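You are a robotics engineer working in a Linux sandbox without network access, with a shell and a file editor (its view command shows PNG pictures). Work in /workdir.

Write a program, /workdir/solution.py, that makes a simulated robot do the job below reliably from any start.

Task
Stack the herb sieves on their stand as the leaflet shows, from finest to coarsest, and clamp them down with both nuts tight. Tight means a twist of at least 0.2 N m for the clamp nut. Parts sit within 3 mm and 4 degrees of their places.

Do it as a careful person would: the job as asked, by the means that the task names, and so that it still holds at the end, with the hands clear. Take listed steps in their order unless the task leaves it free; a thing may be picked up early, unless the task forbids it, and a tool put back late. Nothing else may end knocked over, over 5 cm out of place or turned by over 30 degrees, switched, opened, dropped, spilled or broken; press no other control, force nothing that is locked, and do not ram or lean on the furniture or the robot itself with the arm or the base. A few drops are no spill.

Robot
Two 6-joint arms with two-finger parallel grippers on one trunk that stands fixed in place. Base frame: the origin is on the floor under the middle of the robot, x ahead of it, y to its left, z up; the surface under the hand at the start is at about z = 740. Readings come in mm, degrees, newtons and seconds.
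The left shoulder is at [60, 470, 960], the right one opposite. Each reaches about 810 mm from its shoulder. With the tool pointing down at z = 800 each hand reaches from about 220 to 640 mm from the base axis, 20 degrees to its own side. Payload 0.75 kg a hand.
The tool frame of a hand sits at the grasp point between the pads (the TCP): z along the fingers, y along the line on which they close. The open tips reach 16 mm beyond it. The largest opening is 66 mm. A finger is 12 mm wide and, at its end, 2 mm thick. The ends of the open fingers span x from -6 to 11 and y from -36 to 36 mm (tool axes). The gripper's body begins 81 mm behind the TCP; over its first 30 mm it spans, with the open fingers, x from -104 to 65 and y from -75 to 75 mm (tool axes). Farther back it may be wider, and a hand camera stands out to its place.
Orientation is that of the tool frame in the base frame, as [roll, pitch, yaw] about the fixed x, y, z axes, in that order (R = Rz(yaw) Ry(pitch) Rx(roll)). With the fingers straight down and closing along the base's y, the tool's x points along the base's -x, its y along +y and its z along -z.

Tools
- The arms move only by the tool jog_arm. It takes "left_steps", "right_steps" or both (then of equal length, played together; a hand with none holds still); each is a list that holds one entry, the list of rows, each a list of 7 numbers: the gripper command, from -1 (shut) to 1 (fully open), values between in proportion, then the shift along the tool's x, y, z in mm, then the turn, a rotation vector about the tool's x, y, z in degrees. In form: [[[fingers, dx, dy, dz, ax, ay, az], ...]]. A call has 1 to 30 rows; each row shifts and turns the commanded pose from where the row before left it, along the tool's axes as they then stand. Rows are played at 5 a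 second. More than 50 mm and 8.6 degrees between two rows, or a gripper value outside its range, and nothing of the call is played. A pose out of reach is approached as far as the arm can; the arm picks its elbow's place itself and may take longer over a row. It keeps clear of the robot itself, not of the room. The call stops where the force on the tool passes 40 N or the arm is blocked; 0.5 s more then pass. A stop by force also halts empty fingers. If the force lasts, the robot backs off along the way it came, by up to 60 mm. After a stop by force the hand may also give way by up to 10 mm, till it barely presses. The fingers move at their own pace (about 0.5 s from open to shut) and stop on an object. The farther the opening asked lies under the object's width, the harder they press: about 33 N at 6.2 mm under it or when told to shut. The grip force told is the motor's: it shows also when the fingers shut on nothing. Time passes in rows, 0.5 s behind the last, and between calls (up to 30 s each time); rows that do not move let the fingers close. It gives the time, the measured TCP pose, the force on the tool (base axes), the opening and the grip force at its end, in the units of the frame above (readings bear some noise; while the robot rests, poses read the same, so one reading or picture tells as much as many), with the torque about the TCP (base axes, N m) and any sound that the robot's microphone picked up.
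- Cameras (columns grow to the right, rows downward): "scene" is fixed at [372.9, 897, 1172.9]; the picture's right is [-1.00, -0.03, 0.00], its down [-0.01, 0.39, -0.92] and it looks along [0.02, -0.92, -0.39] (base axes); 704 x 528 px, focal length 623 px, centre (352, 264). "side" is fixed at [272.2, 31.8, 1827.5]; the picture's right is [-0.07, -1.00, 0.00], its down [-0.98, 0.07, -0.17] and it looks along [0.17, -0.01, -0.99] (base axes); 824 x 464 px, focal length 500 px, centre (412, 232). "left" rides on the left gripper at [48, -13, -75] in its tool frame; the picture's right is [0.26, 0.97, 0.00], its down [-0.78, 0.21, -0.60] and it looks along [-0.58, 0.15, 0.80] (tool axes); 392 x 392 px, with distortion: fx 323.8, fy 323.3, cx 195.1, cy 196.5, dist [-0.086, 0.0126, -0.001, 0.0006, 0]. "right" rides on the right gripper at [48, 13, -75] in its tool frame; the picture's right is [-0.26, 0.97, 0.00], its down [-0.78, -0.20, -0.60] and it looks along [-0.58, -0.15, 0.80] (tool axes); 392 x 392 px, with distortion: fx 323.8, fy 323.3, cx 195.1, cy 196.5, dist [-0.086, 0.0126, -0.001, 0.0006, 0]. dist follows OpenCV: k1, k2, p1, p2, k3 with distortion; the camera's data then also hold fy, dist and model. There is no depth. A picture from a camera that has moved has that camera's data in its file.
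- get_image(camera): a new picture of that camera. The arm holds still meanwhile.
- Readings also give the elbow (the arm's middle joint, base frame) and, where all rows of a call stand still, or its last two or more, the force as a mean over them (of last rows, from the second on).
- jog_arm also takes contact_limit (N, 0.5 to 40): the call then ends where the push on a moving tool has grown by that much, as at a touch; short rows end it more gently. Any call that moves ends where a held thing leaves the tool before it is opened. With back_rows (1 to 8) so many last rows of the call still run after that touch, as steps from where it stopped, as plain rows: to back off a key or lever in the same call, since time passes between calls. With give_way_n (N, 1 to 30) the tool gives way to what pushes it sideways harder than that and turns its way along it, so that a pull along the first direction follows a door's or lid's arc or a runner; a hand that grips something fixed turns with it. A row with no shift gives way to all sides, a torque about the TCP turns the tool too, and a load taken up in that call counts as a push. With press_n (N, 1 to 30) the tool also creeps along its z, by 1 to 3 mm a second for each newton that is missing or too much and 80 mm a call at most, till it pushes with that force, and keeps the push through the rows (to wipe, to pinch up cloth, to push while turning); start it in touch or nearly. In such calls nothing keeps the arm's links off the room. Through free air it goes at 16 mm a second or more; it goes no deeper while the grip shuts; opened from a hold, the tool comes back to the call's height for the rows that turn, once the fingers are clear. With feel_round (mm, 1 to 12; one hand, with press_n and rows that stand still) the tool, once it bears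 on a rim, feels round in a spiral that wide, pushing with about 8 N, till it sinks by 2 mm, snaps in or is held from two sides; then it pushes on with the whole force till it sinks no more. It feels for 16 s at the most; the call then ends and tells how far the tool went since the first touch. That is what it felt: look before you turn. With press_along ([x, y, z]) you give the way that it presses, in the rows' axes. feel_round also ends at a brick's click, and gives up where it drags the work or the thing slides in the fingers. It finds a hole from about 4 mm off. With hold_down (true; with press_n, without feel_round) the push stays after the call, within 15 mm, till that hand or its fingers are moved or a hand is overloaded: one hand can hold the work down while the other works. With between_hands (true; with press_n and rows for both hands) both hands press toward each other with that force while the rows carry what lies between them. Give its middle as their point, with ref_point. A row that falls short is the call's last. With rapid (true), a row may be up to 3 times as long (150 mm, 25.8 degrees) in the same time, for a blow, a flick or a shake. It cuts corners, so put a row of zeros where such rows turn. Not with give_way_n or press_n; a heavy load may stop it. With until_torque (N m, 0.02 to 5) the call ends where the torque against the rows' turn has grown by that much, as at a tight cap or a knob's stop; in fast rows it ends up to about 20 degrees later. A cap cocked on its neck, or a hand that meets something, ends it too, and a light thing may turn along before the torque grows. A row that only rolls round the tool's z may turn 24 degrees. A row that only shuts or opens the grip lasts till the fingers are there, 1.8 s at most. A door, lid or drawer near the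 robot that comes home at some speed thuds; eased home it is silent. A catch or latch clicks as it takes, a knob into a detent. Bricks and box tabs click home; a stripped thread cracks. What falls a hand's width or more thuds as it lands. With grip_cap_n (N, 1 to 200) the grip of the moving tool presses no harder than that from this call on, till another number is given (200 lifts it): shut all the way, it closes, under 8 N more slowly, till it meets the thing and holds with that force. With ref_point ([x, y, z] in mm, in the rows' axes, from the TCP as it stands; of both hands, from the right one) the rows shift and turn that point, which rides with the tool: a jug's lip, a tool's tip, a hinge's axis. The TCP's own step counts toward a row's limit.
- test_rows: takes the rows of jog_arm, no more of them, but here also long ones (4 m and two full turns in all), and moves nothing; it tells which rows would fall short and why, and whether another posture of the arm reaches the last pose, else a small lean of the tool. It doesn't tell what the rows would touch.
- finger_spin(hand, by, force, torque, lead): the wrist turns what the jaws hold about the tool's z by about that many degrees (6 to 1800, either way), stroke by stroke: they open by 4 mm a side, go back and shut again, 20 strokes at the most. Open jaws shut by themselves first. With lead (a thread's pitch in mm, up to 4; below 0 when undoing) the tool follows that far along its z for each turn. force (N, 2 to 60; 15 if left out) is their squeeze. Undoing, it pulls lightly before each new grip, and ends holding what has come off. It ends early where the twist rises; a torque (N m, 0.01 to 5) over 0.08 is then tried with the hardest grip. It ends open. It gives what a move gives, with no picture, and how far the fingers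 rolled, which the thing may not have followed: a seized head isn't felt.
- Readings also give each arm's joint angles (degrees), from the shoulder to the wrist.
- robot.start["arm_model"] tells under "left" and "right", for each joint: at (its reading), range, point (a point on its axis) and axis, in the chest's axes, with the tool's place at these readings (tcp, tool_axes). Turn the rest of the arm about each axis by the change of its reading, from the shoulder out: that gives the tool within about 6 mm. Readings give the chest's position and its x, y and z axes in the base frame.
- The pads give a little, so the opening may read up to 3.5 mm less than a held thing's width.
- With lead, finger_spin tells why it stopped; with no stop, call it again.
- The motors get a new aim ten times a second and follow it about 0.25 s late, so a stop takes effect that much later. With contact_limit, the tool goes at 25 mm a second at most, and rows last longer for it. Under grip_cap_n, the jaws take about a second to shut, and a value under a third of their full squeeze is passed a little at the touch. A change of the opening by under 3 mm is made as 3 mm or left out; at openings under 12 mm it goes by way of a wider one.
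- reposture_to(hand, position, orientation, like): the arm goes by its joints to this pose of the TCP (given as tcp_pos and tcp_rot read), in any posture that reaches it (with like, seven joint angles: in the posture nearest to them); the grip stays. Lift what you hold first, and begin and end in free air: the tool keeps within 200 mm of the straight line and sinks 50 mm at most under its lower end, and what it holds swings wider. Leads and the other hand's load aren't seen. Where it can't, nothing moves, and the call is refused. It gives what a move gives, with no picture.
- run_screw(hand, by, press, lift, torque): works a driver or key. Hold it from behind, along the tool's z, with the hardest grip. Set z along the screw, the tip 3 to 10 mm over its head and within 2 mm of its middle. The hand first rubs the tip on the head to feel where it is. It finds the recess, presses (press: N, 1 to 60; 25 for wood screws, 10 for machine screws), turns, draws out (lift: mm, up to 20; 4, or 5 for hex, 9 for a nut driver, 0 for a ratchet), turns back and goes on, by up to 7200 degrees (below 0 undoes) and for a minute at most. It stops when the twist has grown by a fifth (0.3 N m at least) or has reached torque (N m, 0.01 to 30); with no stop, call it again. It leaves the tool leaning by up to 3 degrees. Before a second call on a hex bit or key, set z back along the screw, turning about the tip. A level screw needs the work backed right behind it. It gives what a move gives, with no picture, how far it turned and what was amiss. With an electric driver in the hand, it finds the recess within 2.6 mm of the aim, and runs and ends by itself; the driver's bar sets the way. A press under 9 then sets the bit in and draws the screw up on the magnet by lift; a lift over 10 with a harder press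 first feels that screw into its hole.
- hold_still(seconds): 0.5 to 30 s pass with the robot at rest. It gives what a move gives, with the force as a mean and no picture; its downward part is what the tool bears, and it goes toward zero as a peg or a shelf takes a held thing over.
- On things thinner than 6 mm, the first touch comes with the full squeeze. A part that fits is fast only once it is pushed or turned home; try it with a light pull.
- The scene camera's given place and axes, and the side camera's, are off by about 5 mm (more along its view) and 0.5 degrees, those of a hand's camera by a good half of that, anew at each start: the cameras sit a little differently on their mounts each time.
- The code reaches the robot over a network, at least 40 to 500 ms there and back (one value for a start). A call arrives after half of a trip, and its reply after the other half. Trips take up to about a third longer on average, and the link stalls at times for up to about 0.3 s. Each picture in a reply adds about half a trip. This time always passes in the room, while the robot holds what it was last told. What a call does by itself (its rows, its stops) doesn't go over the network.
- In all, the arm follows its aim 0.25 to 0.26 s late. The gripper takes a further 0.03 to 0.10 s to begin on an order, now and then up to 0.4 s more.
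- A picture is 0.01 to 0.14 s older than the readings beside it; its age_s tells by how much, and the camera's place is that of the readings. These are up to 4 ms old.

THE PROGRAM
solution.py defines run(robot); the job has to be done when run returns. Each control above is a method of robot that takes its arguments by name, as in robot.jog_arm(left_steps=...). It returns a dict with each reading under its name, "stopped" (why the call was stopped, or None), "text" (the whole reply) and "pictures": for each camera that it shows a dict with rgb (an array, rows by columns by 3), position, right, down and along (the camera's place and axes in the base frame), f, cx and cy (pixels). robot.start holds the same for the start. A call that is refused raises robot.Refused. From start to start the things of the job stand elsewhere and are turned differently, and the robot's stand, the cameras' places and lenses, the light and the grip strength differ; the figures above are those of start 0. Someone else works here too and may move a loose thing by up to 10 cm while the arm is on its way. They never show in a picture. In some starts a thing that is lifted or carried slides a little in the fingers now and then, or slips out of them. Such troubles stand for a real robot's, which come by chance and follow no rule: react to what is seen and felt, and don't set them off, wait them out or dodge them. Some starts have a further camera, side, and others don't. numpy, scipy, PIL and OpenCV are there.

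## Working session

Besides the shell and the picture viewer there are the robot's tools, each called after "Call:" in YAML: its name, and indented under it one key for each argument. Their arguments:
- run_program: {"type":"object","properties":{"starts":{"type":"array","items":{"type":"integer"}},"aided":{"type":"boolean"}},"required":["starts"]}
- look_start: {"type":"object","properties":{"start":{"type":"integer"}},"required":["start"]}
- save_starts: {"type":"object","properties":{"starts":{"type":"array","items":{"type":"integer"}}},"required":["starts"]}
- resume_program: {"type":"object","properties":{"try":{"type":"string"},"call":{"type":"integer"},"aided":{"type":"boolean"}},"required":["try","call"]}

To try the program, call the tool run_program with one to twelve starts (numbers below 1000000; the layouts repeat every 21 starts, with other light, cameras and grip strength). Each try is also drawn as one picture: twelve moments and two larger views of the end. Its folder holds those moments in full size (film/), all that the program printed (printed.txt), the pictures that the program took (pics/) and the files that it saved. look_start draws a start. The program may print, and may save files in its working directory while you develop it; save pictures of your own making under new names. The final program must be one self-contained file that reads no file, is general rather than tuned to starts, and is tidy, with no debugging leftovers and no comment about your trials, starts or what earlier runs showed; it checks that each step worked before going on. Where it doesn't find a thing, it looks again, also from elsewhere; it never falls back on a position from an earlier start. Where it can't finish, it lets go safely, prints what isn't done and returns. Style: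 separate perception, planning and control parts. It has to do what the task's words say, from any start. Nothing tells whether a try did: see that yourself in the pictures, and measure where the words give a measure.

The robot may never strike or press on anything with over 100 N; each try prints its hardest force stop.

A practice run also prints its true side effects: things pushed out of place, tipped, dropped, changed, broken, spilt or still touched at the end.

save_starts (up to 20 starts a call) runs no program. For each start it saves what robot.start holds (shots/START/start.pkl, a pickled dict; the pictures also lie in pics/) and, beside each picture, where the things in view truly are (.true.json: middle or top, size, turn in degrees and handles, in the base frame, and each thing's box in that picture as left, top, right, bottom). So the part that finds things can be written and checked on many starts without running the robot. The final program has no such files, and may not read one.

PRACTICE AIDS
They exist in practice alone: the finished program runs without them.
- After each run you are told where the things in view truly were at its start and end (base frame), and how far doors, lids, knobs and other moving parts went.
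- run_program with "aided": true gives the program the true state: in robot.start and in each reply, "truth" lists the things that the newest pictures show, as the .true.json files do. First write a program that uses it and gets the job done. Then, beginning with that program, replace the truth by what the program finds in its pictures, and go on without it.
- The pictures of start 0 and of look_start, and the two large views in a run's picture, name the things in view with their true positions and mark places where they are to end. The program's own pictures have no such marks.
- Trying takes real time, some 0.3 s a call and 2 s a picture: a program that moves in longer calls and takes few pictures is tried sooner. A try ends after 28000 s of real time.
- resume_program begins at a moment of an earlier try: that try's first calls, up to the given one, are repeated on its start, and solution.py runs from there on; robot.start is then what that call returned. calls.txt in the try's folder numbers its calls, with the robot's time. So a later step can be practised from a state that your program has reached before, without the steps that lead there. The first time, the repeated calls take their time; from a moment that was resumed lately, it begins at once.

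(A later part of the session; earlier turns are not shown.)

```bash
cd /workdir; sed -n 330,712p src/p1_see.py
```

```text
        view, pieces = self.view, []
        offsets = np.arange(-width - 2.5, width + 2.51, 0.5)
        for points, pixels, normals, colour in self.outline():
            shown = view.shows(pixels)
            points, pixels, normals = points[shown], pixels[shown], normals[shown]
            probes = pixels[:, None] + normals[:, None] * offsets[:, None]
            colours = sample(view.linear, probes)
            slope = np.linalg.norm(colours[:, 2:] - colours[:, :-2], axis=2)[:, 3:-3]
            before, peak, after = slope[:, :-2], slope[:, 1:-1], slope[:, 2:]
            contrast = peak / (np.linalg.norm(colours, axis=2)[:, 5:-5] + 0.02)
            quality = (peak >= before) * (peak > after) * ramp(contrast, 0.02, 0.08) * view.shows(probes[:, 5:-5])
            if colour:
                member = sample(view.map(colour), probes)
                quality = quality * (member[:, :-10] + member[:, 2:-8]) * (2 - member[:, 10:] - member[:, 8:-2]) / 4
            exact = offsets[5:-5] + np.clip(0.25 * (before - after) / np.minimum(before - 2 * peak + after, -1e-9), -0.3, 0.3)
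            pieces.append((points, normals, pixels, exact, quality, contrast))
        self.points, self.normals, *found = (np.concatenate(arrays) for arrays in zip(*pieces))
        self.edges, self.expected = found[0], len(self.points)
        return found

    def match(self, width):
        """Pairs each point of the outline with the likeliest edge near it."""
        pixels, exact, quality, contrast = self.probe(width)
        best = np.arange(len(pixels)), (quality * np.sqrt(contrast) * np.exp(-0.5 * (exact / width) ** 2)).argmax(1)
        good = quality[best] > 0.15
        self.edges = (pixels + self.normals * exact[best][:, None])[good]
        self.points, self.normals, self.weights = self.points[good], self.normals[good], quality[best][good]

    def misfit(self, relative, moved=0.0):
        return ((self.view.project(transform(relative, self.points + moved)) - self.edges) * self.normals).sum(1)

    def hits(self):
        return int((np.abs(self.misfit(self.in_camera())) < 1.2).sum()) if len(self.points) else 0

    def linearised(self, slacks):
        """The points' misfits, and how they change with each part of these slacks, counted in spreads."""
        relative = self.in_camera()
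        misfit = self.misfit(relative)
        slope = np.array([self.misfit(relative, step) - misfit for step in np.eye(3) * 0.01]).T * 100
        levers, to_thing = np.zeros((6, 6 * len(slacks))), inverse(compose(self.chain))
        for sign, chain in ((1, self.chain), (-1, self.view.chain)):
            frame = to_thing
            for link in chain:
                frame = frame @ matrix_of(link)
                if isinstance(link, Slack) and link in slacks:
                    axes, lever = frame[:3, :3], np.zeros((6, 6))
                    lever[:3, :3], lever[3:, 3:], lever[:3, 3:] = axes, axes, np.radians(np.cross(frame[:3, 3], axes.T).T)
                    levers[:, 6 * slacks.index(link):][:, :6] += sign * lever * link.spread
        return misfit, np.c_[slope, np.radians(np.cross(self.points, slope))] @ levers

    def trust(self):
        """The weight of one point. Neighbours err alike, so an outline counts for at most 40 points of 0.5 px."""
        return min(1.0, 40 / max(len(self.points), 1)) / 0.5 ** 2


def in_spreads(slacks):
    return np.concatenate([slack.value / np.maximum(slack.spread, 1e-9) for slack in slacks])


def move_slacks(slacks, step):
    for slack, part in zip(slacks, step.reshape(-1, 6)):
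        slack.value = slack.value + slack.spread * part


def adjust(sightings, slacks, scales):
    """Sets the slacks so that the outlines meet the edges matched to them. One robust step for each scale (px)."""
    for scale in scales:
        normal, pull = np.eye(6 * len(slacks)), in_spreads(slacks)
        for sighting in sightings:
            if len(sighting.points):
                misfit, jacobian = sighting.linearised(slacks)
                weights = sighting.trust() * sighting.weights / (1 + (misfit / scale) ** 2) ** 2
                normal += jacobian.T @ (jacobian * weights[:, None])
                pull += jacobian.T @ (weights * misfit)
        move_slacks(slacks, -np.linalg.solve(normal, pull))


def seek(sightings, slacks, width, scatter=1.0, trials=300):
    """Tries many settings of the slacks, so as not to settle on the wrong one of several like edges."""
    jacobians, nearest, qualities, trusts = [], [], [], []
    for sighting in sightings:
        _, exact, quality, contrast = sighting.probe(width)
        if sighting.expected:
            quality = quality * ramp(contrast, -0.15, 0.25)
            distance = np.abs(np.arange(-width, width + 0.1, 0.5)[:, None] - exact[:, None])
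            best = (quality[:, None] / (1 + distance ** 2)).argmax(2)
            jacobians.append(sighting.linearised(slacks)[1])
            nearest.append(np.take_along_axis(exact, best, 1))
            qualities.append(np.take_along_axis(quality, best, 1))
            trusts.append(np.full(sighting.expected, sighting.trust()))
    if not jacobians:
        return
    jacobian, nearest, quality, trust = (np.concatenate(arrays) for arrays in (jacobians, nearest, qualities, trusts))
    start = in_spreads(slacks)
    steps = np.random.default_rng(0).normal(size=(trials, len(start))) * np.linspace(0, 1.5 * scatter, trials)[:, None]
    solver = np.linalg.inv(0.5 * jacobian.T @ (jacobian * trust[:, None]) + np.eye(len(start)))
    for scale in np.geomspace(width / 3, 0.9, 16):
        offsets = steps @ jacobian.T
        cells = np.arange(len(trust)), np.clip(np.round(2 * (offsets + width)).astype(int), 0, nearest.shape[1] - 1)
        misfit = nearest[cells] - offsets
        weights = trust * quality[cells] / (1 + (misfit / scale) ** 2) ** 2
        steps += ((weights * misfit) @ jacobian - start - steps) @ solver
    move_slacks(slacks, steps[(0.5 * weights.sum(1) - 0.5 * ((start + steps) ** 2).sum(1)).argmax()])


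def fit(sightings, slacks, widths=(6, 3, 2)):
    """Matches and adjusts in turn, with ever narrower searches."""
    for width in widths:
        for sighting in sightings:
            sighting.match(width)
        adjust(sightings, slacks, [width, max(0.7, width * 0.4)])


def home_in(sightings, slacks, width):
    """Finds the best of all nearby fits."""
    seek(sightings, slacks, width)
    seek(sightings, slacks, 5, scatter=0.3)
    fit(sightings, slacks, (2, 2))


def home_in_from(starts, sightings, slacks):
    """Homes in from one start of the first slack after another, till a fit is convincing, and keeps the best."""
    fits, others = [], [slack.value for slack in slacks[1:]]
    for start in starts:
        for slack, value in zip(slacks, [np.array(start, float)] + others):
            slack.value = value
        home_in(sightings, slacks, 20)
        score = sum(sighting.hits() for sighting in sightings) - in_spreads(slacks) @ in_spreads(slacks)
        fits.append((score, [slack.value for slack in slacks]))
        if all(shown_well(sighting, share=0.9, least=0) for sighting in sightings):
            break
    for slack, value in zip(slacks, max(fits, key=lambda found: found[0])[1]):
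        slack.value = value
    fit(sightings, slacks, (2,))


def shown_well(*sightings, share=0.45, least=25):
    return sum(s.hits() for s in sightings) >= max(least, share * sum(s.expected for s in sightings))


PLAY = {  # how the parts may sit off their seats
    "ring": (1.2, 1.2, 0.2, 0.15, 0.15, 0), "bar": (0.7, 0.7, 0.7, 1, 1, 0.7), "nut": (0.3, 0.3, 0.5, 0.5, 0.5, 0)}


class StackFit:
    """The stand and the parts in their seats on it, and maybe one loose part, fitted to some views at once."""

    def __init__(self, views, place, seats):
        self.views, self.stand = views, [place, Slack(3, 3, 0.7, 0.15, 0.15, 1.5)]
        self.slacks = [self.stand[1]] + [view.hand[-2] for view in views]
        self.parts = [(kind, SEATED[kind], self.stand + [seat, Slack(*PLAY.get(kind, PLAY["ring"]))]) for kind, seat in seats]
        self.sightings, self.loose = [], []

    def layers(self, view):
        """Sightings of the parts and then of the stand, each less what hides it: that which is nearer to the camera's level."""
        eye, stand, thread = compose(view.chain), self.stand, TABLE + ROD_TOP
        layers = [(compose(chain)[2, 3] + (BAR_TOP + 5 if kind in CLAMP else 16), shape, chain)
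                  for kind, shape, chain in self.parts]
        for rod in (stand + [shift(x=offset)] for offset in (ROD_OFFSET, -ROD_OFFSET)):
            in_front = apart(compose(rod), eye) < apart(compose(stand), eye)
            layers += [(thread, THREAD, rod), (min(eye[2, 3], thread - 22) if in_front else 2, SHAFT, rod)]
        layers += [(1, [SEAT], stand), (0, [PLATE], stand)]
        sightings = {}
        for index, (_, shape, chain) in sorted(enumerate(layers), key=lambda layer: abs(layer[1][0] - eye[2, 3])):
            sightings[index] = Sighting(view, shape, chain)
            view = view.behind(sightings[index].corners())
        return [sightings[index] for index in range(len(layers))]

    def find(self, loose=None, slack=None, starts=()):
        """Does the fit and tells whether everything showed well. The loose part (kind, shape, chain) becomes the first."""
        slacks = self.slacks + [chain[-1] for _, _, chain in self.parts]
        if loose:
            self.parts.insert(0, loose)
            slacks.append(slack)
        seek([sighting for view in self.views for sighting in self.layers(view)[bool(loose):]], self.slacks, 12)
        if loose:
            home_in_from(starts, [self.layers(view)[0] for view in self.views], [slack, self.slacks[1]])
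        layers = [self.layers(view) for view in self.views]
        self.sightings, self.loose = sum(layers, []), [own[0] for own in layers if loose]
        fit(self.sightings, slacks, (4, 2, 2))
        if loose and not shown_well(*self.loose, share=0.3 if loose[0] in SIEVES else 0.45):  # a sieve's label hides its colour
            return False
        return shown_well(*self.sightings, least=80)

    def place(self, index=0):
        return compose(self.parts[index][2])

    def on_stand(self, index=0):
        """A part's pose in the stand's frame."""
        return inverse(compose(self.stand)) @ self.place(index)


# ---------------------------------------------------------------------------------------------
# Perception: finding the things
# ---------------------------------------------------------------------------------------------

BLOBS = {  # the colour class that gives a thing away, and the height and width of that patch
    **{colour: (colour, 16.0, 2 * RING_RADIUS) for colour in SIEVES},
    "pan": ("grey", RING_HEIGHT, 2 * RING_RADIUS), "lid": ("grey", LID_TOP, 2 * RING_RADIUS),
    **{kind: ("slate", (bottom + top) / 2, BAR_LENGTH * 0.8) for kind, (_, bottom, top) in BEAMS.items()},
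    "nut": ("grey", NUT_HEIGHT, 2 * NUT_RADIUS), "stand": ("dark", SEAT_TOP - 4, 2 * SEAT_RADIUS),
    "plate": ("grey", PLATE_TOP, PLATE_LENGTH)}
OBLONG = (*BEAMS, "stand")


def seeds(view, kind):
    """Rough poses on the table of the patches that could be this kind of thing."""
    colour, height, width = BLOBS[kind]
    mask = ((view.map(colour) > 0.5) & (view.hidden < 0.5)).astype(np.uint8)
    stats = cv2.connectedComponentsWithStats(cv2.morphologyEx(mask, cv2.MORPH_CLOSE, np.ones((3, 3))))[2][1:]
    for left, top, columns, rows, area in stats:
        place = view.on_level([[left + columns / 2, top + rows / 2]], TABLE + height)[0]
        distance = np.linalg.norm(place - compose(view.chain)[:3, 3])
        size = width * view.focal[0] / distance
        if distance < 800 and 0.45 < max(columns, rows) / size < 1.9 and area > 0.04 * size ** 2:
            yield standing(place[0], place[1])


def slide_to_colours(view, shape, guess, reach, scales=(1.0,), yaws=(0.0,)):
    """The pose near a guess at which the outline best encloses its colours. Reach is in mm."""
    camera = compose(view.chain)
    middle = transform(inverse(camera), guess[:3, 3])
    reach = min(reach * view.focal[0] / max(middle[2], 30.0), 90.0)
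    band = max(1.5, reach / 10)
    moves = np.stack(np.meshgrid(*[np.linspace(-reach, reach, 15)] * 2), -1).reshape(-1, 2)
    best_score, best = -1.0, guess
    for yaw, scale in itertools.product(yaws, scales):
        trial = guess @ turn(2, yaw)
        trial[:3, 3] = transform(camera, middle / scale)
        score = np.zeros(len(moves))
        for _, pixels, normals, colour in Sighting(view, shape, [trial]).outline():
            if colour and len(pixels):
                probes, out = moves[:, None] + pixels[::2], band * normals[::2]
                member = view.map(colour)
                score += (sample(member, probes - out) * (1 - sample(member, probes + out)) * view.shows(probes)).sum(1)
        if score.max() > best_score:
            best_score, best = score.max(), trial
            aside = np.append(moves[score.argmax()] / view.focal * middle[2], 0)
            best[:3, 3] = transform(camera, (middle + aside) / scale)
    return best


def on_beam_sides(points, kind):
    """How many points of the beam's outline lie on each of its ends, and how many on each of its long sides."""
    half = np.array([BAR_LENGTH, BEAMS[kind][0]]) / 2
    return np.array([(side * points[:, :2] > half - 0.5).sum(0) for side in (1, -1)]).T


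def feet_show(sighting):
    """Whether a fallen bar's feet stick out from its beam along y, and nothing does beside them or the other way."""
    def slate(xs, side):
        pixels = view.pixels(transform(place_of(sighting), [(x, side * BEAM_BOTTOM, BAR_WIDTH / 2) for x in xs]))
        return sample(view.map("slate"), pixels) * view.shows(pixels)

    view, feet = sighting.view, (FOOT_OFFSET, -FOOT_OFFSET)
    return slate(feet, 1).min() > 0.6 and np.mean([slate(feet, -1), slate((ROD_OFFSET, -ROD_OFFSET), 1)]) < 0.4


def looks_real(sighting, kind):
    """Whether enough of a fitted outline was found, with the table round it and the right inside."""
    view, pieces = sighting.view, list(sighting.outline())
    if sighting.expected < 0.5 * sum(len(piece[0]) for piece in pieces) or sighting.hits() < max(14, 0.55 * sighting.expected):
        return False
    points, pixels, normals, _ = pieces[0]
    outside = pixels + normals * max(3.0, 0.08 * np.ptp(pixels, axis=0).max())
    if sample(view.map("wood"), outside)[view.shows(outside)].sum() < 0.2 * len(pixels):
        return False
    if kind == "fallen bar" and not feet_show(sighting):
        return False
    if kind in BEAMS:  # its long sides alone would fit anywhere along it, and one of them fits any dark strip
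        shown, met = on_beam_sides(points[view.shows(pixels)], kind), on_beam_sides(sighting.points, kind)
        ends, long_sides = in_view = shown >= 4
        enough = shown_well(sighting, share=0.75 if kind == "bar" else 0.66)  # a fallen bar's feet hide a part
        return enough and ends.any() and long_sides.all() and (met >= 0.5 * shown)[in_view].all()
    if kind in ("pan", "lid"):
        middle = view.pixels(transform(compose(sighting.chain), circle(5.0, KNOB_TOP - 3, 8)[0]))
        return view.shows(middle).all() and (sample(view.map("dark"), middle).mean() > 0.5) == (kind == "lid")
    if kind == "nut":  # unlike a patch of mesh, it has an even face round a darker hole
        face, hole = (view.pixels(transform(compose(sighting.chain), circle(radius, NUT_HEIGHT, 24)[0])) for radius in (8.5, 0))
        light = sample(view.light, face)
        return sample(view.map("grey"), face).mean() > 0.8 and sample(view.light, hole)[0] < light.mean() - light.std() - 0.06
    return True


def sight(view, kind, guess, reach, calibrated=True, any_yaw=False):
    """Fits one thing that stands on the table near a guess. Gives the sighting, or None."""
    yaws = (np.arange(0, 180, 7.5) if any_yaw else (-6, 0, 6)) if kind in OBLONG else (0,)
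    found = slide_to_colours(view, SHAPES[kind], guess, reach, (1.0,) if calibrated else (0.87, 1.0, 1.15), yaws)
    if calibrated:
        eye, ray = compose(view.chain)[:3, 3], found[:3, 3] - compose(view.chain)[:3, 3]
        found[:3, 3] = eye + ray * (guess[2, 3] - eye[2]) / min(ray[2], -1.0)
    loose = (1.0, 0.3, 0.3) if calibrated else (30.0, 4.0, 4.0)
    shifts = sorted(range(-80, 81, 10), key=abs) if kind in BEAMS else (0,)
    for along, flip in itertools.product(shifts, (0, 180) if kind == "fallen bar" else (0,)):
        slack = Slack(25, 25, *loose, 8 * (kind in OBLONG))
        sighting = Sighting(view, SHAPES[kind], [found @ standing(along, 0, 0, flip), slack])
        fit([sighting], [slack], (8, 5, 3, 2))
        if looks_real(sighting, kind) and abs(slack.value[2]) < 4 * loose[0]:
            return sighting
    return None


def detect(view, kinds, calibrated=True):
    """All sightings of these kinds of things on the table in a view, as (kind, sighting)."""
    found = []
    for kind in kinds:
        for guess in seeds(view, kind):
            sighting = sight(view, kind, guess, 0.35 * BLOBS[kind][2], calibrated, any_yaw=True)
            if sighting and not any(kind == other and apart(place_of(sighting), place_of(seen)) < 15 for other, seen in found):
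                found.append((kind, sighting))
    return found


def find_stack(view, seats):
    """The pose of the stand, wherever a view shows it with these parts in their seats, or None."""
    for guess in seeds(view, "plate"):
        for reach, yaws in ((70, np.arange(0, 180, 7.5)), (15, (-4, -2, 0, 2, 4))):
            x, y, _ = view.on_level(view.pixels(transform(guess, (0, 0, PLATE_TOP))), TABLE + PLATE_TOP)[0]
            guess = slide_to_colours(view, [PLATE], standing(x, y, yaw=yaw_of(guess)), reach, yaws=yaws)
        seen = StackFit([view], level(guess), seats)
        if seen.find():
            return compose(seen.stand)
    return None


def place_of(sighting):
    return compose(sighting.chain)


def apart(a, b):
    return math.hypot(a[0, 3] - b[0, 3], a[1, 3] - b[1, 3])


def level(matrix, z=TABLE):
    return standing(matrix[0, 3], matrix[1, 3], z, yaw_of(matrix))


def agreeing(sightings, radius):
    """Groups sightings by place, the best supported group first."""
    groups = []
    while sightings:
        near = [[b for b in sightings if apart(place_of(a), place_of(b)) < radius] for a in sightings]
        groups.append(sorted(max(near, key=lambda group: sum(s.hits() for s in group)), key=Sighting.hits, reverse=True))
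        sightings = [s for s in sightings if s not in groups[-1]]
    return groups


def sight_fingers(views):
    """Finds a hand's fingers against the wood in its own views. That tells how its camera sits."""
    views = sorted(views, key=lambda view: -view.map("wood")[view.size[1] // 4:].sum())[:5]
    steady = copy.copy(views[0])
    steady.linear, steady.hidden = np.median([view.linear for view in views], axis=0), 0 * steady.hidden
    steady.maps = {"finger": 1 - np.max([view.map("wood") * ramp(view.light, -0.7, -0.4) for view in views], axis=0)}
    slack = Slack(0.4, 0.4, 0.8, 0.3, 0.3, 0.3)
    sighting = Sighting(steady, finger_shape(steady.opening), steady.hand + [slack])
    fit([sighting], [steady.chain[-2], slack], (28, 20, 12, 6, 3, 2))
    if not shown_well(sighting):
        raise Failure("a hand's camera does not show its fingers")
    return sighting


def calibrate(views, slacks, fixed, kinds, calibrated):
    """Fits the arms' slacks and the things' places to all views, and to the fixed sightings, at once.

    Gives the kind and pose of each thing found, and by how many sightings it beats any other place for it.
    """
    seen = [pair for view in views for pair in detect(view, kinds, calibrated)]
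    things, sightings, slacks = [], list(fixed), slacks + [view.hand[-2] for view in views]
    for kind in kinds:
        groups, count = agreeing([s for k, s in seen if k == kind], 20 if calibrated else 150), 1 + (kind == "nut")
        for group in groups[:count]:
            chain = [level(place_of(group[0])), Slack(300, 300, 0, 0, 0, 30 * (kind in OBLONG))]
            for sighting in group:
                turned_by = yaw_of(place_of(sighting)) - yaw_of(chain[0])
                sighting.points = transform(turn(2, turned_by - wrap(turned_by, 180) * (kind in OBLONG)), sighting.points)
                sighting.chain = chain
            things.append((kind, chain, len(group) - max(map(len, groups[count:]), default=0)))
            sightings += group
            slacks.append(chain[1])
    adjust(sightings, slacks, (4, 2) if calibrated else (200, 60, 20, 8, 4, 2))
    fit(sightings, slacks, (3, 2))
    return [(kind, compose(chain), lead) for kind, chain, lead in things]
```

```bash
cd /workdir; sed -n 292,340p src/p2_plan.py; cat dev/build.sh; ls dev; cat dev/hooks.py 2>/dev/null | head -70
```

```text
        gap = math.inf
        for joints in postures:
            gap = min(gap, self.gap(joints, loaded=joints is not postures[0]))
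            if gap < least:
                return math.inf
        _, lift, bend, roll, pitch, spin = postures[0]
        strain = np.array([1.8 * ramp(lift, 61, 69), 2.2 * ramp(bend, 62, 30), ramp(pitch, 35, 11), roll / 90, spin / 170])
        return strain @ strain + 3 * ramp(gap, 24, 0) ** 2

    def travel(self, start, end):
        """About how far the hand moves between two postures."""
        return float(np.linalg.norm((end - start) * [9, 8, 6, 2.5, 3.5, 2]))

    def route(self, start, goal, margin=22.0):
        """The postures to pass on a clear way from start to goal, or None."""
        ends = [(joints, self.gap(joints) - 2) for joints in (start, goal)]

        def clear(a, b):
            for t in np.linspace(0, 1, int(self.travel(a, b) / 18) + 2)[1:]:
                joints = a + (b - a) * t
                if self.gap(joints) < min(margin, *(gap + 0.12 * self.travel(end, joints) for end, gap in ends)):
                    return False
            return True

        if clear(start, goal):
            return [goal]
        nodes = [start, goal] + self.detours(start, goal)
        reached, edges = {}, [(0.0, 0.0, 0, 0)]
        while edges:
            _, length, node, before = heapq.heappop(edges)
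            if node in reached or (node and not clear(nodes[before], nodes[node])):
                continue
            reached[node] = reached[before] + [nodes[node]] if node else []
            if node == 1:
                return reached[node]
            for other, joints in enumerate(nodes):
                total = length + self.travel(nodes[node], joints) + 40
                if other not in reached:
                    heapq.heappush(edges, (total + self.travel(joints, goal), total, other, node))
        return self.route(start, goal, margin / 2) if margin > 10 else None

    def detours(self, start, goal):
        """Postures above, behind and beside the start, the goal and the middle of the way."""
        postures = []
        for joints in (start, goal, (start + goal) / 2):
            tool = self.model.tool(joints)
            inward = unit((self.model.shoulder() - tool[:3, 3]) * [1, 1, 0])
            ways = inward, [-1, 0, 0], [0, self.model.side, 0]
            for way, back, up in itertools.product(ways, (0, 60, 150), (0, 40, 100, 180, 270)):
#!/bin/bash
# build.sh [extra files]: parts + extras + dev wrapper
cd /workdir; ( for f in src/p*.py "$@" dev/wrap.py; do cat $f; echo; done ) > solution.py
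a1.py
a2.py
a3.py
a4.py
a5.py
b1.py
b2.py
b3.py
b4.py
b5.py
b5old.py
b6.py
b7.py
b8.py
b9.py
base.py
build.sh
c1.py
c2.py
c3.py
c4.py
c5.py
c6.py
c7.py
cam.py
d10.py
d11.py
d12.py
d13.py
d6.py
d7.py
d8.py
d9.py
data.py
drop.py
dry.py
e.py
e1.py
e2.py
e3.py
e4.py
e5.py
e6.py
ed.py
ends.py
errs.py
f1.py
fd.py
final.sh
final_v1.txt
final_v2.txt
final_v3.txt
g1.py
h1.py
h2.py
k1.py
lib.py
libold.py
mock.py
mont.py
n1.py
n2.py
n3.py
n4.py
off.py
q1.py
replay.py
resume.sh
rl.py
s1.py
s2.py
s3.py
s4.py
see.py
stop.py
sv.py
t1.py
t2.py
t3.py
t4.py
t5.py
t6.py
topple.py
truth.py
wrap.py
x1.py
x2.py
x3.py
x4.py
x5.py
z1.py
z2.py
z3.py
z4.py
z5.py
z6.py
z7.py
z8.py
```

```bash
cd /workdir; cat dev/wrap.py; echo ------; cat dev/topple.py; echo ------; cat dev/ed.py; echo -----; cat dev/c4.py | head -40; echo ----; cat dev/c3.py; echo ----; cat dev/resume.sh; echo ---; cat dev/replay.py | head -50; echo ---; cat runs/048_start139/pics/592_left.json; cat dev/t4.py | head -30; nproc
```

```text
# ======================= development wrapper =======================
import sys as _sys, pickle as _pickle, traceback as _traceback, time as _time
class _Log:
    def __init__(s, robot): s.r=robot; s.start=robot.start; s.log=[('start',{},robot.start)]; s.Refused=robot.Refused; s.truth=None
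    def __getattr__(s,n):
        if n.startswith('__'): raise AttributeError(n)
        f=getattr(s.r,n)
        def g(**k):
            o=f(**k); s.log.append((n,k,o))
            if 'truth' in o and n=='get_image': s.truth=o['truth']
            return o
        return g
_run=run
def run(robot):
    global ROBOT
    np.set_printoptions(precision=1, suppress=True, linewidth=200)
    ROBOT=_Log(robot); t=_time.process_time()
    try: _run(ROBOT)
    except Exception: print(_traceback.format_exc()[-(200 if isinstance(_sys.exc_info()[1],Failure) else 900):])
    finally:
        _pickle.dump(ROBOT.log,open('log.pkl','wb'))
        print('calls',len(ROBOT.log)-1,'pics',sum(n=='get_image' for n,_,_ in ROBOT.log),'cpu',round(_time.process_time()-t))
_NAME={'pan':'catch pan','lid':'sieve lid','bar':'clamp bar','fallen bar':'clamp bar','nut':'clamp nut','stand':'sieve stand',**{c:c+' sieve' for c in SIEVES}}
_MID={'pan':13,'lid':13.5,'bar':15.5,'fallen bar':12,'nut':9,'stand':107,**{c:13 for c in SIEVES}}
def _true(kind,place):
    c=transform(place,[0,0,_MID[kind]]); T=[t for t in ROBOT.truth or [] if t['name']==_NAME[kind]]
    if not T: return None,None
    t=min(T,key=lambda t:np.linalg.norm(c-t['centre'])); return c-t['centre'],t
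def report(tag,kind,sightings,place,kind2=None,place2=None):
    e,t=_true(kind,place); line=f'  {tag} {kind} '+' '.join(f'{s.hits()}/{s.expected}' for s in sightings[:1])+f' all {sum(s.hits() for s in sightings)}/{sum(s.expected for s in sightings)}'
    if kind2:
        e2,t2=_true(kind2,place2); line+=f' rel {place[:3,3]-place2[:3,3]} lean {lean_of(inverse(place2)@place):.1f}'
        if t and t2: line+=f' | err {e-e2} tilt {t["tilt"]}'
    elif t: line+=f' | err {e} at {t["centre"]} tilt {t["tilt"]}'
    open('report.txt','a').write(f'{len(ROBOT.log)-1}'+line+'\n'); views=list({id(s.view.rgb):s.view for s in sightings}.values()); ims=[]
    for v in views:
        im=cv2.resize(v.rgb[...,::-1],None,fx=2,fy=2,interpolation=cv2.INTER_CUBIC)
        dot=lambda u,c:cv2.circle(im,tuple(int(x) for x in np.clip((u+.5)*2-.5,-1e4,1e4)*16),14,c,-1,cv2.LINE_AA,4)
        for s in sightings:
            if s.view.rgb is v.rgb:
                for _,uv,_,_ in s.outline():
                    for u in uv[s.view.shows(uv)] if len(uv) else []: dot(u,(255,255,0))
                for u in (s.edges if len(s.points) else []): dot(u,(255,0,255))
        ims.append(im)
    cv2.imwrite(f'r{len(ROBOT.log)-1:04d}_{tag}_{kind}.jpg',np.hstack(ims),[cv2.IMWRITE_JPEG_QUALITY,80])
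def _plain(o):
    if isinstance(o,np.ndarray): return {'__a':o.tolist()}
    return o
class _P(_pickle.Pickler):
    def persistent_id(s,o):
        if o is ROBOT: return 'robot'
        if isinstance(o,type) and globals().get(o.__name__) is o: return 'c:'+o.__name__
class _U(_pickle.Unpickler):
    def persistent_load(s,i): return ROBOT if i=='robot' else globals()[i[2:]]
def checkpoint(job):
    import io,zlib
    b=io.BytesIO(); _P(b,2).dump(job); open(f'cp{len(ROBOT.log)-1:04d}.bin','wb').write(zlib.compress(b.getvalue()))
    note('cp')
def note(*a):
    open('report.txt','a').write(f'{len(ROBOT.log)-1} # '+' '.join(map(str,a))+'\n')
    pass
def begin(robot):
    import io,zlib,base64
    if 'RESUME' in globals():
        return _U(io.BytesIO(zlib.decompress(base64.b64decode(RESUME[min(RESUME,key=lambda t:math.dist(t,robot.start['left_tcp_pos'] if 'left_tcp_pos' in robot.start else list(robot.start['pictures'].values())[0]['position']))])))).load()
    job=Job(robot); job.done=0
    return job
------
# dev: topple the bar, then let the job recover
def _bar():
    ROBOT.get_image(camera='side' if 'side' in ROBOT.start['pictures'] else 'scene')
    return [(t['centre'],t['tilt'],t['yaw']) for t in ROBOT.truth or [] if t['name']=='clamp bar']
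def topple(s,sign):
    bar=s.world.one('bar'); room=s.world.room(without=bar)
    def space(side): return min(room[cell_of(transform(bar.place,(x,side*y,0)))] for x in(-70,0,70) for y in (30,55))
    def goal(move,sign,roll):
        axis=bar.place@shift(0,10*sign,0); tool=move.grip.at(bar.place,yaw_of(move.pick@inverse(move.grip.tool)))
        return above(axis@turn(0,-roll*sign)@inverse(axis)@tool,16)
    signs=[x for x in (sign,-sign) if space(x)>12] or [max((1,-1),key=space)]
    move,sign,roll=next((m,x,r) for r in (58,50,44) for x in signs for m in sorted(picks(s.world,s.arms,bar,True),key=lambda m:m.cost)
        if all(m.arm.model.solve(above(goal(m,x,r*k),h),JOINT_SPARE) is not None for k in(.3,.6,1) for h in (0,35)))
    arm=move.arm; s.take(bar,move); g=goal(move,sign,roll)
    s.rig.slide(arm,above(g,30)); s.rig.slide(arm,g,SLOW)
    s.rig.set_fingers([arm],66); s.held[arm]=None; s.rig.move({arm:[arm.model.nearest(arm.tool()@shift(z=-25))]}); s.rig.slide(arm,above(move.pick,70)); LEAST.append(LEAST.pop(0))
    bar.lost=True; print(len(ROBOT.log)-1,'TOPPLED',sign,_bar())
def told(s): print(len(ROBOT.log)-1,'NOW',s.world.things[KINDS.index('bar')].place[:3,3],_bar())
_rest=Job.put_aside
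def put_aside(s,arm):
    print(len(ROBOT.log)-1,'aside',arm.name,arm.opening,_bar()); ROBOT.get_image(camera='scene'); _rest(s,arm)
_grasp=Job.grasp
def grasp(s,arm,thing,grip,tool):
    if s.held[s.rig.other(arm)]: ROBOT.get_image(camera='scene'); ROBOT.get_image(camera=arm.name); print(len(ROBOT.log)-1,'meet',transform(tool@inverse(grip.tool),(0,0,15.7)),_bar())
    _grasp(s,arm,thing,grip,tool)
Job.topple,Job.told,Job.put_aside,Job.grasp=topple,told,put_aside,grasp
Job.steps=lambda s:[('survey',s.survey)]+[x for sign in (1,-1,1) for x in (('topple',s.topple,sign),('told',s.told))]
LEAST=[20,46,35]
_grips_for=grips_for
def grips_for(kind,mounting):
    gs=_grips_for(kind,mounting)
    for g in gs: g.cost+=3*(kind=='fallen bar' and g.tilt<LEAST[0])
    return gs
TRIES=3
Job.steps=lambda s:[('survey',s.survey)]+[x for sign in (1,-1) for x in (('topple',s.topple,sign),('told',s.told))]
------
def sub(p,a,b):
    p='/workdir/src/'+{0:'p0_head',1:'p1_see',2:'p2_plan',3:'p3_control',4:'p4_job'}[p]+'.py'
    s=open(p).read(); assert s.count(a)==1,(p,a,s.count(a)); open(p,'w').write(s.replace(a,b))
def between(p,a,z,b):
    p='/workdir/src/'+{0:'p0_head',1:'p1_see',2:'p2_plan',3:'p3_control',4:'p4_job'}[p]+'.py'
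    s=open(p).read(); assert s.count(a)==1,(p,a,s.count(a)); i=s.index(a); j=s.index(z,i) if z else len(s); open(p,'w').write(s[:i]+b+s[j:])
-----
import dry,time
from lib import *
np.set_printoptions(precision=0,legacy='1.25')
for n,flip in ((2,180),(5,0),(5,180),(8,0)):
    job,calls,notes=dry.setup(n); w=job.world; bar=w.one('bar')
    bar.kind='fallen bar'; bar.place=bar.place@turn(2,flip)@shift(0,-36)
    mine,posts=bar.posts(),posts_of([t for t in w.things if t is not bar])
    print(n,flip,'gap to others',(np.linalg.norm(mine[:, None, :2] - posts[:, :2], axis=2) - mine[:, None, 2] - posts[:, 2]).min())
    for arm in job.arms:
      for h in (0,180):
        out=[]
        for g in grips_for('fallen bar',False):
            sp=Space(w,arm.model,None,g.opening,touching=[bar]); t=g.at(bar.place,yaw_of(bar.place)+h)
            js=[arm.model.solve(x,JOINT_SPARE) for x in [t]+[off(t,s) for s in g.way_down()]]
            out.append('-' if any(j is None for j in js) else '%.0f'%min(map(sp.gap,js)))
        print('  ',arm.name,h,out)
----
import dry,time
from lib import *
np.set_printoptions(precision=0,legacy='1.25')
for n in map(int,sys.argv[2:]):
  for flip in (0,180):
    job,calls,notes=dry.setup(n); w=job.world; bar=w.one('bar'); job.rig.robot.Refused=KeyboardInterrupt
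    job.search=lambda t:None
    if sys.argv[1]=='late':
        for k in STACK_ORDER: w.one(k).seat=shift(z=LEVELS[k])
        w.place_stand(w.one('stand').place)
        job.bring_near()
    bar.kind='fallen bar'; bar.place=bar.place@turn(2,flip)@shift(0,-36); was=bar.place
    grasp=job.grasp
    def g(arm,thing,grip,tool): job._w=grip.width; grasp(arm,thing,grip,tool)
    job.grasp=g
    t=time.process_time(); notes.clear(); calls[:]=0,0
    try: job.recover(); out='ok'
    except Failure as f: out='FAIL '+str(f)
    print(n,flip,was[:2,3],round(yaw_of(was)),out,notes,'->',bar.place[:2,3],round(yaw_of(bar.place)),calls,round(time.process_time()-t),flush=True)
----
#!/bin/bash
# resume.sh RUN:CALL ... [extra files]: build with those checkpoints
cd /workdir; python3 - "$@" <<'P'
import sys,pickle,base64,subprocess
R={}
def key(o): return tuple(o['left_tcp_pos']) if 'left_tcp_pos' in o else tuple(map(float,list(o['pictures'].values())[0]['position']))
for a in sys.argv[1:]:
    if ':' in a:
        run,c=a.split(':'); log=pickle.load(open(f'runs/{run}/log.pkl','rb'))
        R[tuple(next(o for _,_,o in log[int(c)::-1] if 'left_tcp_pos' in o)['left_tcp_pos'])]=base64.b64encode(open(f'runs/{run}/cp{int(c):04d}.bin','rb').read()).decode()
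open('/tmp/resume.py','w').write('RESUME='+repr(R)+'\n'); print(list(R))
subprocess.run(['dev/build.sh','/tmp/resume.py']+[a for a in sys.argv[1:] if ':' not in a])
P
wc -c solution.py
---
"""Feeds a log's replies to solution.py for as long as it makes the same kinds of calls."""
import sys,runpy,os,pickle,shutil
run=sys.argv[1]; log=pickle.load(open(f'/workdir/runs/{run}/log.pkl','rb'))
class End(BaseException): pass
class R:
    Refused=type('Refused',(Exception,),{}); start=log[0][2]; i=0
    def __getattr__(s,n):
        def f(**k):
            s.i+=1
            if s.i>=len(log) or log[s.i][0]!=n or k.get('camera')!=log[s.i][1].get('camera'): raise End(f'diverged at {s.i}: {n}')
            return log[s.i][2]
        return f
shutil.rmtree('/tmp/rp',ignore_errors=True); os.makedirs('/tmp/rp'); os.chdir('/tmp/rp')
try: runpy.run_path('/workdir/solution.py')['run'](R())
except End as e: print(e)
---
{"position": [423.3, 295.7, 1048.7], "right": [0.7676, 0.6409, 0.0117], "down": [0.5213, -0.6348, 0.5703], "along": [0.3729, -0.4316, -0.8213], "f": 323.8, "cx": 195.1, "cy": 196.5, "fy": 323.3, "dist": [-0.086, 0.0126, -0.001, 0.0006, 0], "model": "radial", "age_s": 0.04}"""Planner check on true layouts."""
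from lib import *
import truth,time
NAME={'pan':'catch pan','lid':'sieve lid','bar':'clamp bar','nut':'clamp nut','stand':'sieve stand',**{c:c+' sieve' for c in SIEVES}}
def true_world(n):
    w=World()
    for t in truth.layout(n):
        for k,v in NAME.items():
            if v==t['name']: w.things.append(Thing(k,standing(*t['centre'][:2],yaw=t['yaw'])))
    sx,sy=w.one('stand').place[:2,3]
    tall=(GRID[...,0]>sx+180)&(abs(GRID[...,1]-sy+150)<200)|(GRID[...,0]>990)
    for x,y,r,_ in posts_of(w.things): tall&=np.hypot(GRID[...,0]-x,GRID[...,1]-y)>r+15
    w.to_edge=ndimage.distance_transform_edt(~(tall|(GRID[...,0]<205)|(abs(GRID[...,1]-sy)>480)))*CELL
    w.to_tall=(ndimage.distance_transform_edt(~tall)-ndimage.distance_transform_edt(tall))*CELL; w.tall_top=TABLE+TALL
    class R: start=truth.start(n)
    return w,Rig(R)
if __name__=='__main__':
  for n in map(int,sys.argv[1:]):
    w,rig=true_world(n); st=w.one('stand'); out=[]; t=time.time()
    for i,k in enumerate(STACK_ORDER):
        th=w.one(k); place=st.place@shift(z=18.2+18*i); onto=[x for x in w.things if x.fitted or x is st]
        way=[(0,0,22),(-55,0,25),(-110,0,30)]
        m=plan_move(w,rig.arms,th,place,way,onto)
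        if not m:
            try: r=plan_relay(w,rig.arms,th,place,way,onto); th.place=level(r.drop@inverse(r.grip.tool)); out.append(f'relay{th.place[:2,3].round()}'); m=plan_move(w,rig.arms,th,place,way,onto)
            except Failure: pass
        out.append(f'{k[:3]}:{m.arm.name[0]}{m.grip.tilt}/{m.cost:.1f}' if m else k+':NONE'); th.place=place; th.fitted=True
    print(n,st.place[:2,3],' '.join(out),round(time.time()-t))
2
```

```bash
cd /workdir; cat src/p3_control.py
```

```text
# ---------------------------------------------------------------------------------------------
# Control: moving the soft arms
# ---------------------------------------------------------------------------------------------

FAST, STEADY, SLOW = 34.0, 14.0, 6.0  # mm in a row
ROW_TURN, ROWS_IN_CALL = 7.0, 30
SHUT = 0.0
SWING_STIFFNESS = 2.5  # N m for each degree


def read_pose(reply, name):
    roll, pitch, yaw = reply[f"{name}_tcp_rot"]
    return shift(*reply[f"{name}_tcp_pos"]) @ turn(2, yaw) @ turn(1, pitch) @ turn(0, roll)


def camera_pose(picture):
    u, _, v = np.linalg.svd(np.array([picture["right"], picture["down"], picture["along"]], float).T)
    return pose(u @ v, picture["position"])


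class Friction:
    """How far the command must lead each joint: a bias, and a width in the direction of motion. A Kalman filter."""

    def __init__(self):
        self.state = np.array([(0, 0.2), (-0.4, 0.75), (-0.1, 0.35), (0, 0.15), (0, 0.15), (0, 0.25)])
        self.covariance = np.array([np.diag([0.5, 0.25 * width]) ** 2 for width in self.state[:, 1]])

    def lead(self, directions):
        return self.state[:, 0] + directions * self.state[:, 1]

    def forget(self, drift):
        self.covariance[:, 0, 0] += drift ** 2
        self.covariance[:, 1, 1] += (0.1 * drift) ** 2

    def learn(self, lead, directions):
        for joint in np.flatnonzero(np.abs(directions) == 1):
            seen, covariance = np.array([1, directions[joint]]), self.covariance[joint]
            gain = covariance @ seen / (seen @ covariance @ seen + 0.06 ** 2)
            self.state[joint] += gain * (lead[joint] - seen @ self.state[joint])
            self.covariance[joint] = covariance - np.outer(gain, seen @ covariance)
        self.state[:, 1] = np.clip(self.state[:, 1], 0.03, 1.5)


class Arm:
    """One arm's readings and the pose last commanded. Postures and poses given to it are true ones, not read ones."""

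    def __init__(self, name, start):
        mount = inverse(read_pose(start, name)) @ camera_pose(start["pictures"][name])
        self.name, self.friction = name, Friction()
        self.model = Kinematics(1 if name == "left" else -1, np.array(start["chest position"], float), mount)
        self.read(start)
        self.command, self.asked_opening, self.directions = self.read_tool, WIDE_OPEN, np.zeros(6)
        self.wood, self.play = WOOD_FROM_GREY, None

    def read(self, reply):
        self.read_tool, self.opening = read_pose(reply, self.name), reply[f"{self.name}_opening"]
        self.read_joints = backward(self.model.nominal_shoulder, self.read_tool)
        if self.read_joints is None:
            side = self.model.side
            self.read_joints = np.delete(reply[f"{self.name}_joint angles"], 2) * [-side, 1, 1, -side, 1, -side]

    def joints(self):
        return self.read_joints + self.model.offsets()

    def tool(self):
        return self.model.tool(self.joints())

    def balls(self, load=None):
        return np.vstack(self.model.balls(self.joints(), self.opening, load))

    def finger_hulls(self):
        return [transform(self.tool(), finger_hull(self.opening, side)) for side in (1, -1)]

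    def chain(self, read_tool):
        """The chain to the tool. Pictures taken while the arm stays put share one play."""
        self.play = self.play or Slack(0.7, 0.7, 0.7, 0.16, 0.16, 0.16)
        return self.model.chain(self.read_joints, read_tool, self.play)

    def row(self, step=(0,) * 6):
        return [2 * self.asked_opening / WIDE_OPEN - 1, *map(float, step)]

    def rows(self, postures):
        """The rows that take the arm through these postures, each joint's command leading it by its friction."""
        rows, before, self.play = [], self.joints(), None
        for joints in postures:
            self.directions, before = np.clip((joints - before) / 0.02, -1, 1), joints
            asked = forward(self.model.nominal_shoulder, joints - self.model.offsets() + self.friction.lead(self.directions))
            step = inverse(self.command) @ asked
            parts = 1 + int(max(np.linalg.norm(step[:3, 3]) / 49, np.linalg.norm(rotation_vector(step)) / 8.5))
            for left in range(parts, 0, -1):
                step = inverse(self.command) @ asked
                step = np.r_[step[:3, 3], rotation_vector(step)] / left
                rows.append(self.row(step))
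                self.command = self.command @ nudge(step)
        return rows

    def learn(self, travel):
        """After a move in free air, compares the command with the reading."""
        asked = backward(self.model.nominal_shoulder, self.command)
        self.friction.forget(0.04 + min(0.5, 0.01 * travel))
        if asked is None or np.abs(asked - self.read_joints - self.friction.lead(self.directions)).max() > 3.0:
            self.restart(self.directions)
        else:
            self.friction.learn(asked - self.read_joints, self.directions)

    def restart(self, directions=0.0):
        """Takes the command from the reading, where the robot has not kept the one that it was given."""
        self.command = forward(self.model.nominal_shoulder, self.read_joints + self.friction.lead(directions))
        self.friction.forget(0.5)

    def line(self, goal):
        """The postures along a straight line from the present pose."""
        start = self.tool()
        count = int(math.dist(start[:3, 3], goal[:3, 3]) / 10) + 2
        return [self.model.nearest(between(start, goal, t)) for t in np.linspace(0, 1, count)[1:]]

    def pulling(self, joints, force):
        """The posture to aim at, so as to be in a given one while the hand exerts a force. The swing joint yields most."""
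        lever = (self.model.tool(joints)[:3, 3] - self.model.shoulder()) / 1000
        return joints + np.eye(6)[0] * np.cross(lever, force)[2] / SWING_STIFFNESS

    def correction(self, error, point, tolerances):
        """The joint step that best removes a small error at a point that rides on the tool.

        No joint stops just where it should, so only those are moved that are worth that risk.
        """
        joints, here = self.joints(), self.tool() @ point
        levers = np.array([difference(here, self.model.tool(joints + step) @ point) for step in np.eye(6) * 0.1]).T
        levers, error = 10 * levers / tolerances[:, None], error / tolerances
        risks = (levers ** 2).sum(0) * (0.05 + 0.12 * self.friction.state[:, 1]) ** 2
        options = []
        for chosen in list(itertools.product((0, 1), repeat=6))[1:]:
            some = levers * chosen
            step = np.linalg.solve(some.T @ some + 0.02 * np.eye(6), some.T @ error)
            options.append((((some @ step - error) ** 2).sum() + risks @ chosen, step))
        return min(options, key=lambda option: option[0])[1]


def paced(paths, speed):
    """For each arm one posture per row along its path, all in step and with a gentle start and end."""
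    fine, lengths = {}, {}
    for arm, postures in paths.items():
        corners = [arm.joints(), *postures]
        pieces = np.linspace(0, 1, max(1, 12 // len(postures)) + 1)[1:]
        fine[arm] = np.array([corners[0]] + [a + (b - a) * t for a, b in zip(corners, corners[1:]) for t in pieces])
        tools = [arm.model.tool(joints) for joints in fine[arm]]
        steps = np.array([difference(a, b) for a, b in zip(tools, tools[1:])])
        shifts, turns = np.linalg.norm(steps[:, :3], axis=1), np.linalg.norm(steps[:, 3:], axis=1)
        rows = np.maximum(shifts / speed, turns / min(ROW_TURN, speed / 2))
        lengths[arm] = np.r_[0, np.cumsum(rows + 1e-6)]
    count = math.ceil(max(length[-1] for length in lengths.values())) + 2
    pace = np.minimum(np.minimum(np.arange(count) + 0.5, count - np.arange(count) - 0.5), 2)
    shares = np.cumsum(pace) / pace.sum()
    return {arm: np.array([np.interp(shares * length[-1], length, joint) for joint in fine[arm].T]).T
            for arm, length in lengths.items()}


class Rig:
    """Both arms and their cameras."""

    def __init__(self, robot):
        self.robot = robot
        self.arms = [Arm(name, robot.start) for name in ("left", "right")]

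    def other(self, arm):
        return self.arms[arm is self.arms[0]]

    def call(self, tool, **arguments):
        try:
            reply = getattr(self.robot, tool)(**arguments)
        except self.robot.Refused as refusal:
            for arm in self.arms:
                arm.restart()
            raise Failure(f"a call was refused: {refusal}") from refusal
        for arm in self.arms:
            arm.read(reply)
        return reply

    def play(self, rows):
        """Plays each arm's rows. A stop by force is a failure."""
        count = max(map(len, rows.values()))
        rows = {arm: own + [arm.row()] * (count - len(own)) for arm, own in rows.items()}
        for first in range(0, count, ROWS_IN_CALL):
            reply = self.call("jog_arm", **{f"{arm.name}_steps": [own[first:first + ROWS_IN_CALL]] for arm, own in rows.items()})
            if reply["stopped"]:
                for arm in rows:
                    arm.restart()
                raise Failure(f"a move was stopped: {reply['stopped']}")

    def step(self, postures, free=True):
        """Goes through one posture per row. Free says that the hands end up touching nothing."""
        starts = {arm: arm.joints() for arm in postures}
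        self.play({arm: arm.rows(own) + [arm.row()] for arm, own in postures.items()})
        if free:
            for arm, start in starts.items():
                arm.learn(np.abs(arm.joints() - start).max())

    def move(self, paths, speed=FAST, free=True):
        self.step(paced(paths, speed), free)

    def slide(self, arm, goal, speed=STEADY, free=True):
        self.move({arm: arm.line(goal)}, speed, free)

    def ease(self, arms):
        """Tells the arms to be where they are, so that they stop pulling at what they hold."""
        self.step({arm: [arm.joints()] for arm in arms}, free=False)

    def stir(self, arm, goal, radius, sway, pivot):
        """Sinks to a goal, circling and swaying about a pivot ever wider, so that a part that bears on an edge finds its hole."""
        start, postures = arm.tool(), []
        for t in np.linspace(0, 1, 29)[1:]:
            aside = radius * t * turn(2, 3 * 360 * t)[:3, 0]
            swayed = shift(*(pivot + aside)) @ turn(2, sway * t * math.sin(4 * math.pi * t)) @ shift(*-pivot)
            postures.append(arm.model.nearest(swayed @ between(start, goal, min(1.0, 2.5 * t))))
        self.step({arm: postures + [arm.model.nearest(goal)]}, free=False)

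    def settle(self, arm, goal, point, tolerances, tries=8):
        """Works the tool onto a goal, till a point that rides on it is within the tolerances (shift and turn)."""
        for left in range(tries, -1, -1):
            error = difference(arm.tool() @ point, goal @ point)
            if within(error, tolerances):
                return True
            if left:
                self.step({arm: [arm.joints() + arm.correction(error, point, np.array(tolerances, float))]})
        return False

    def roll(self, arm, angle, pace, centre=0.0, **limit):
        """Turns the wrist clockwise, about a line that lies so far along the pads.

        Gives the twist that it meets at the end (N m), or None if it was stopped on the way.
        """
        count = math.ceil(abs(angle) / pace) or 1
        rows = [arm.row((0, 0, 0, 0, 0, angle / count))] * count + [arm.row()] * 2
        about = {"ref_point": [centre, 0.0, 0.0]} if centre else {}
        reply = self.call("jog_arm", **{f"{arm.name}_steps": [rows]}, **about, **limit)
        arm.command, arm.play = arm.command @ shift(centre) @ turn(2, angle) @ shift(-centre), None
        if reply["stopped"]:
            arm.restart()
            return None
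        return -float(np.dot(reply[f"{arm.name}_wrist_torque"], arm.tool()[:3, 2]))

    def set_fingers(self, arms, opening):
        for arm in arms:
            arm.asked_opening = opening
        self.play({arm: [arm.row()] * 2 for arm in arms})

    def picture(self, arm):
        """A picture from a hand's camera, with the chain that leads to that hand and the fingers' opening."""
        picture = self.robot.get_image(camera=arm.name)["pictures"][arm.name]
        return picture, arm.chain(camera_pose(picture) @ inverse(arm.model.mount[1])), arm.opening

    def view(self, arm, taken=None):
        picture, hand, opening = taken or self.picture(arm)
        return View(picture, arm.wood, hand, arm.model.mount, opening)
```

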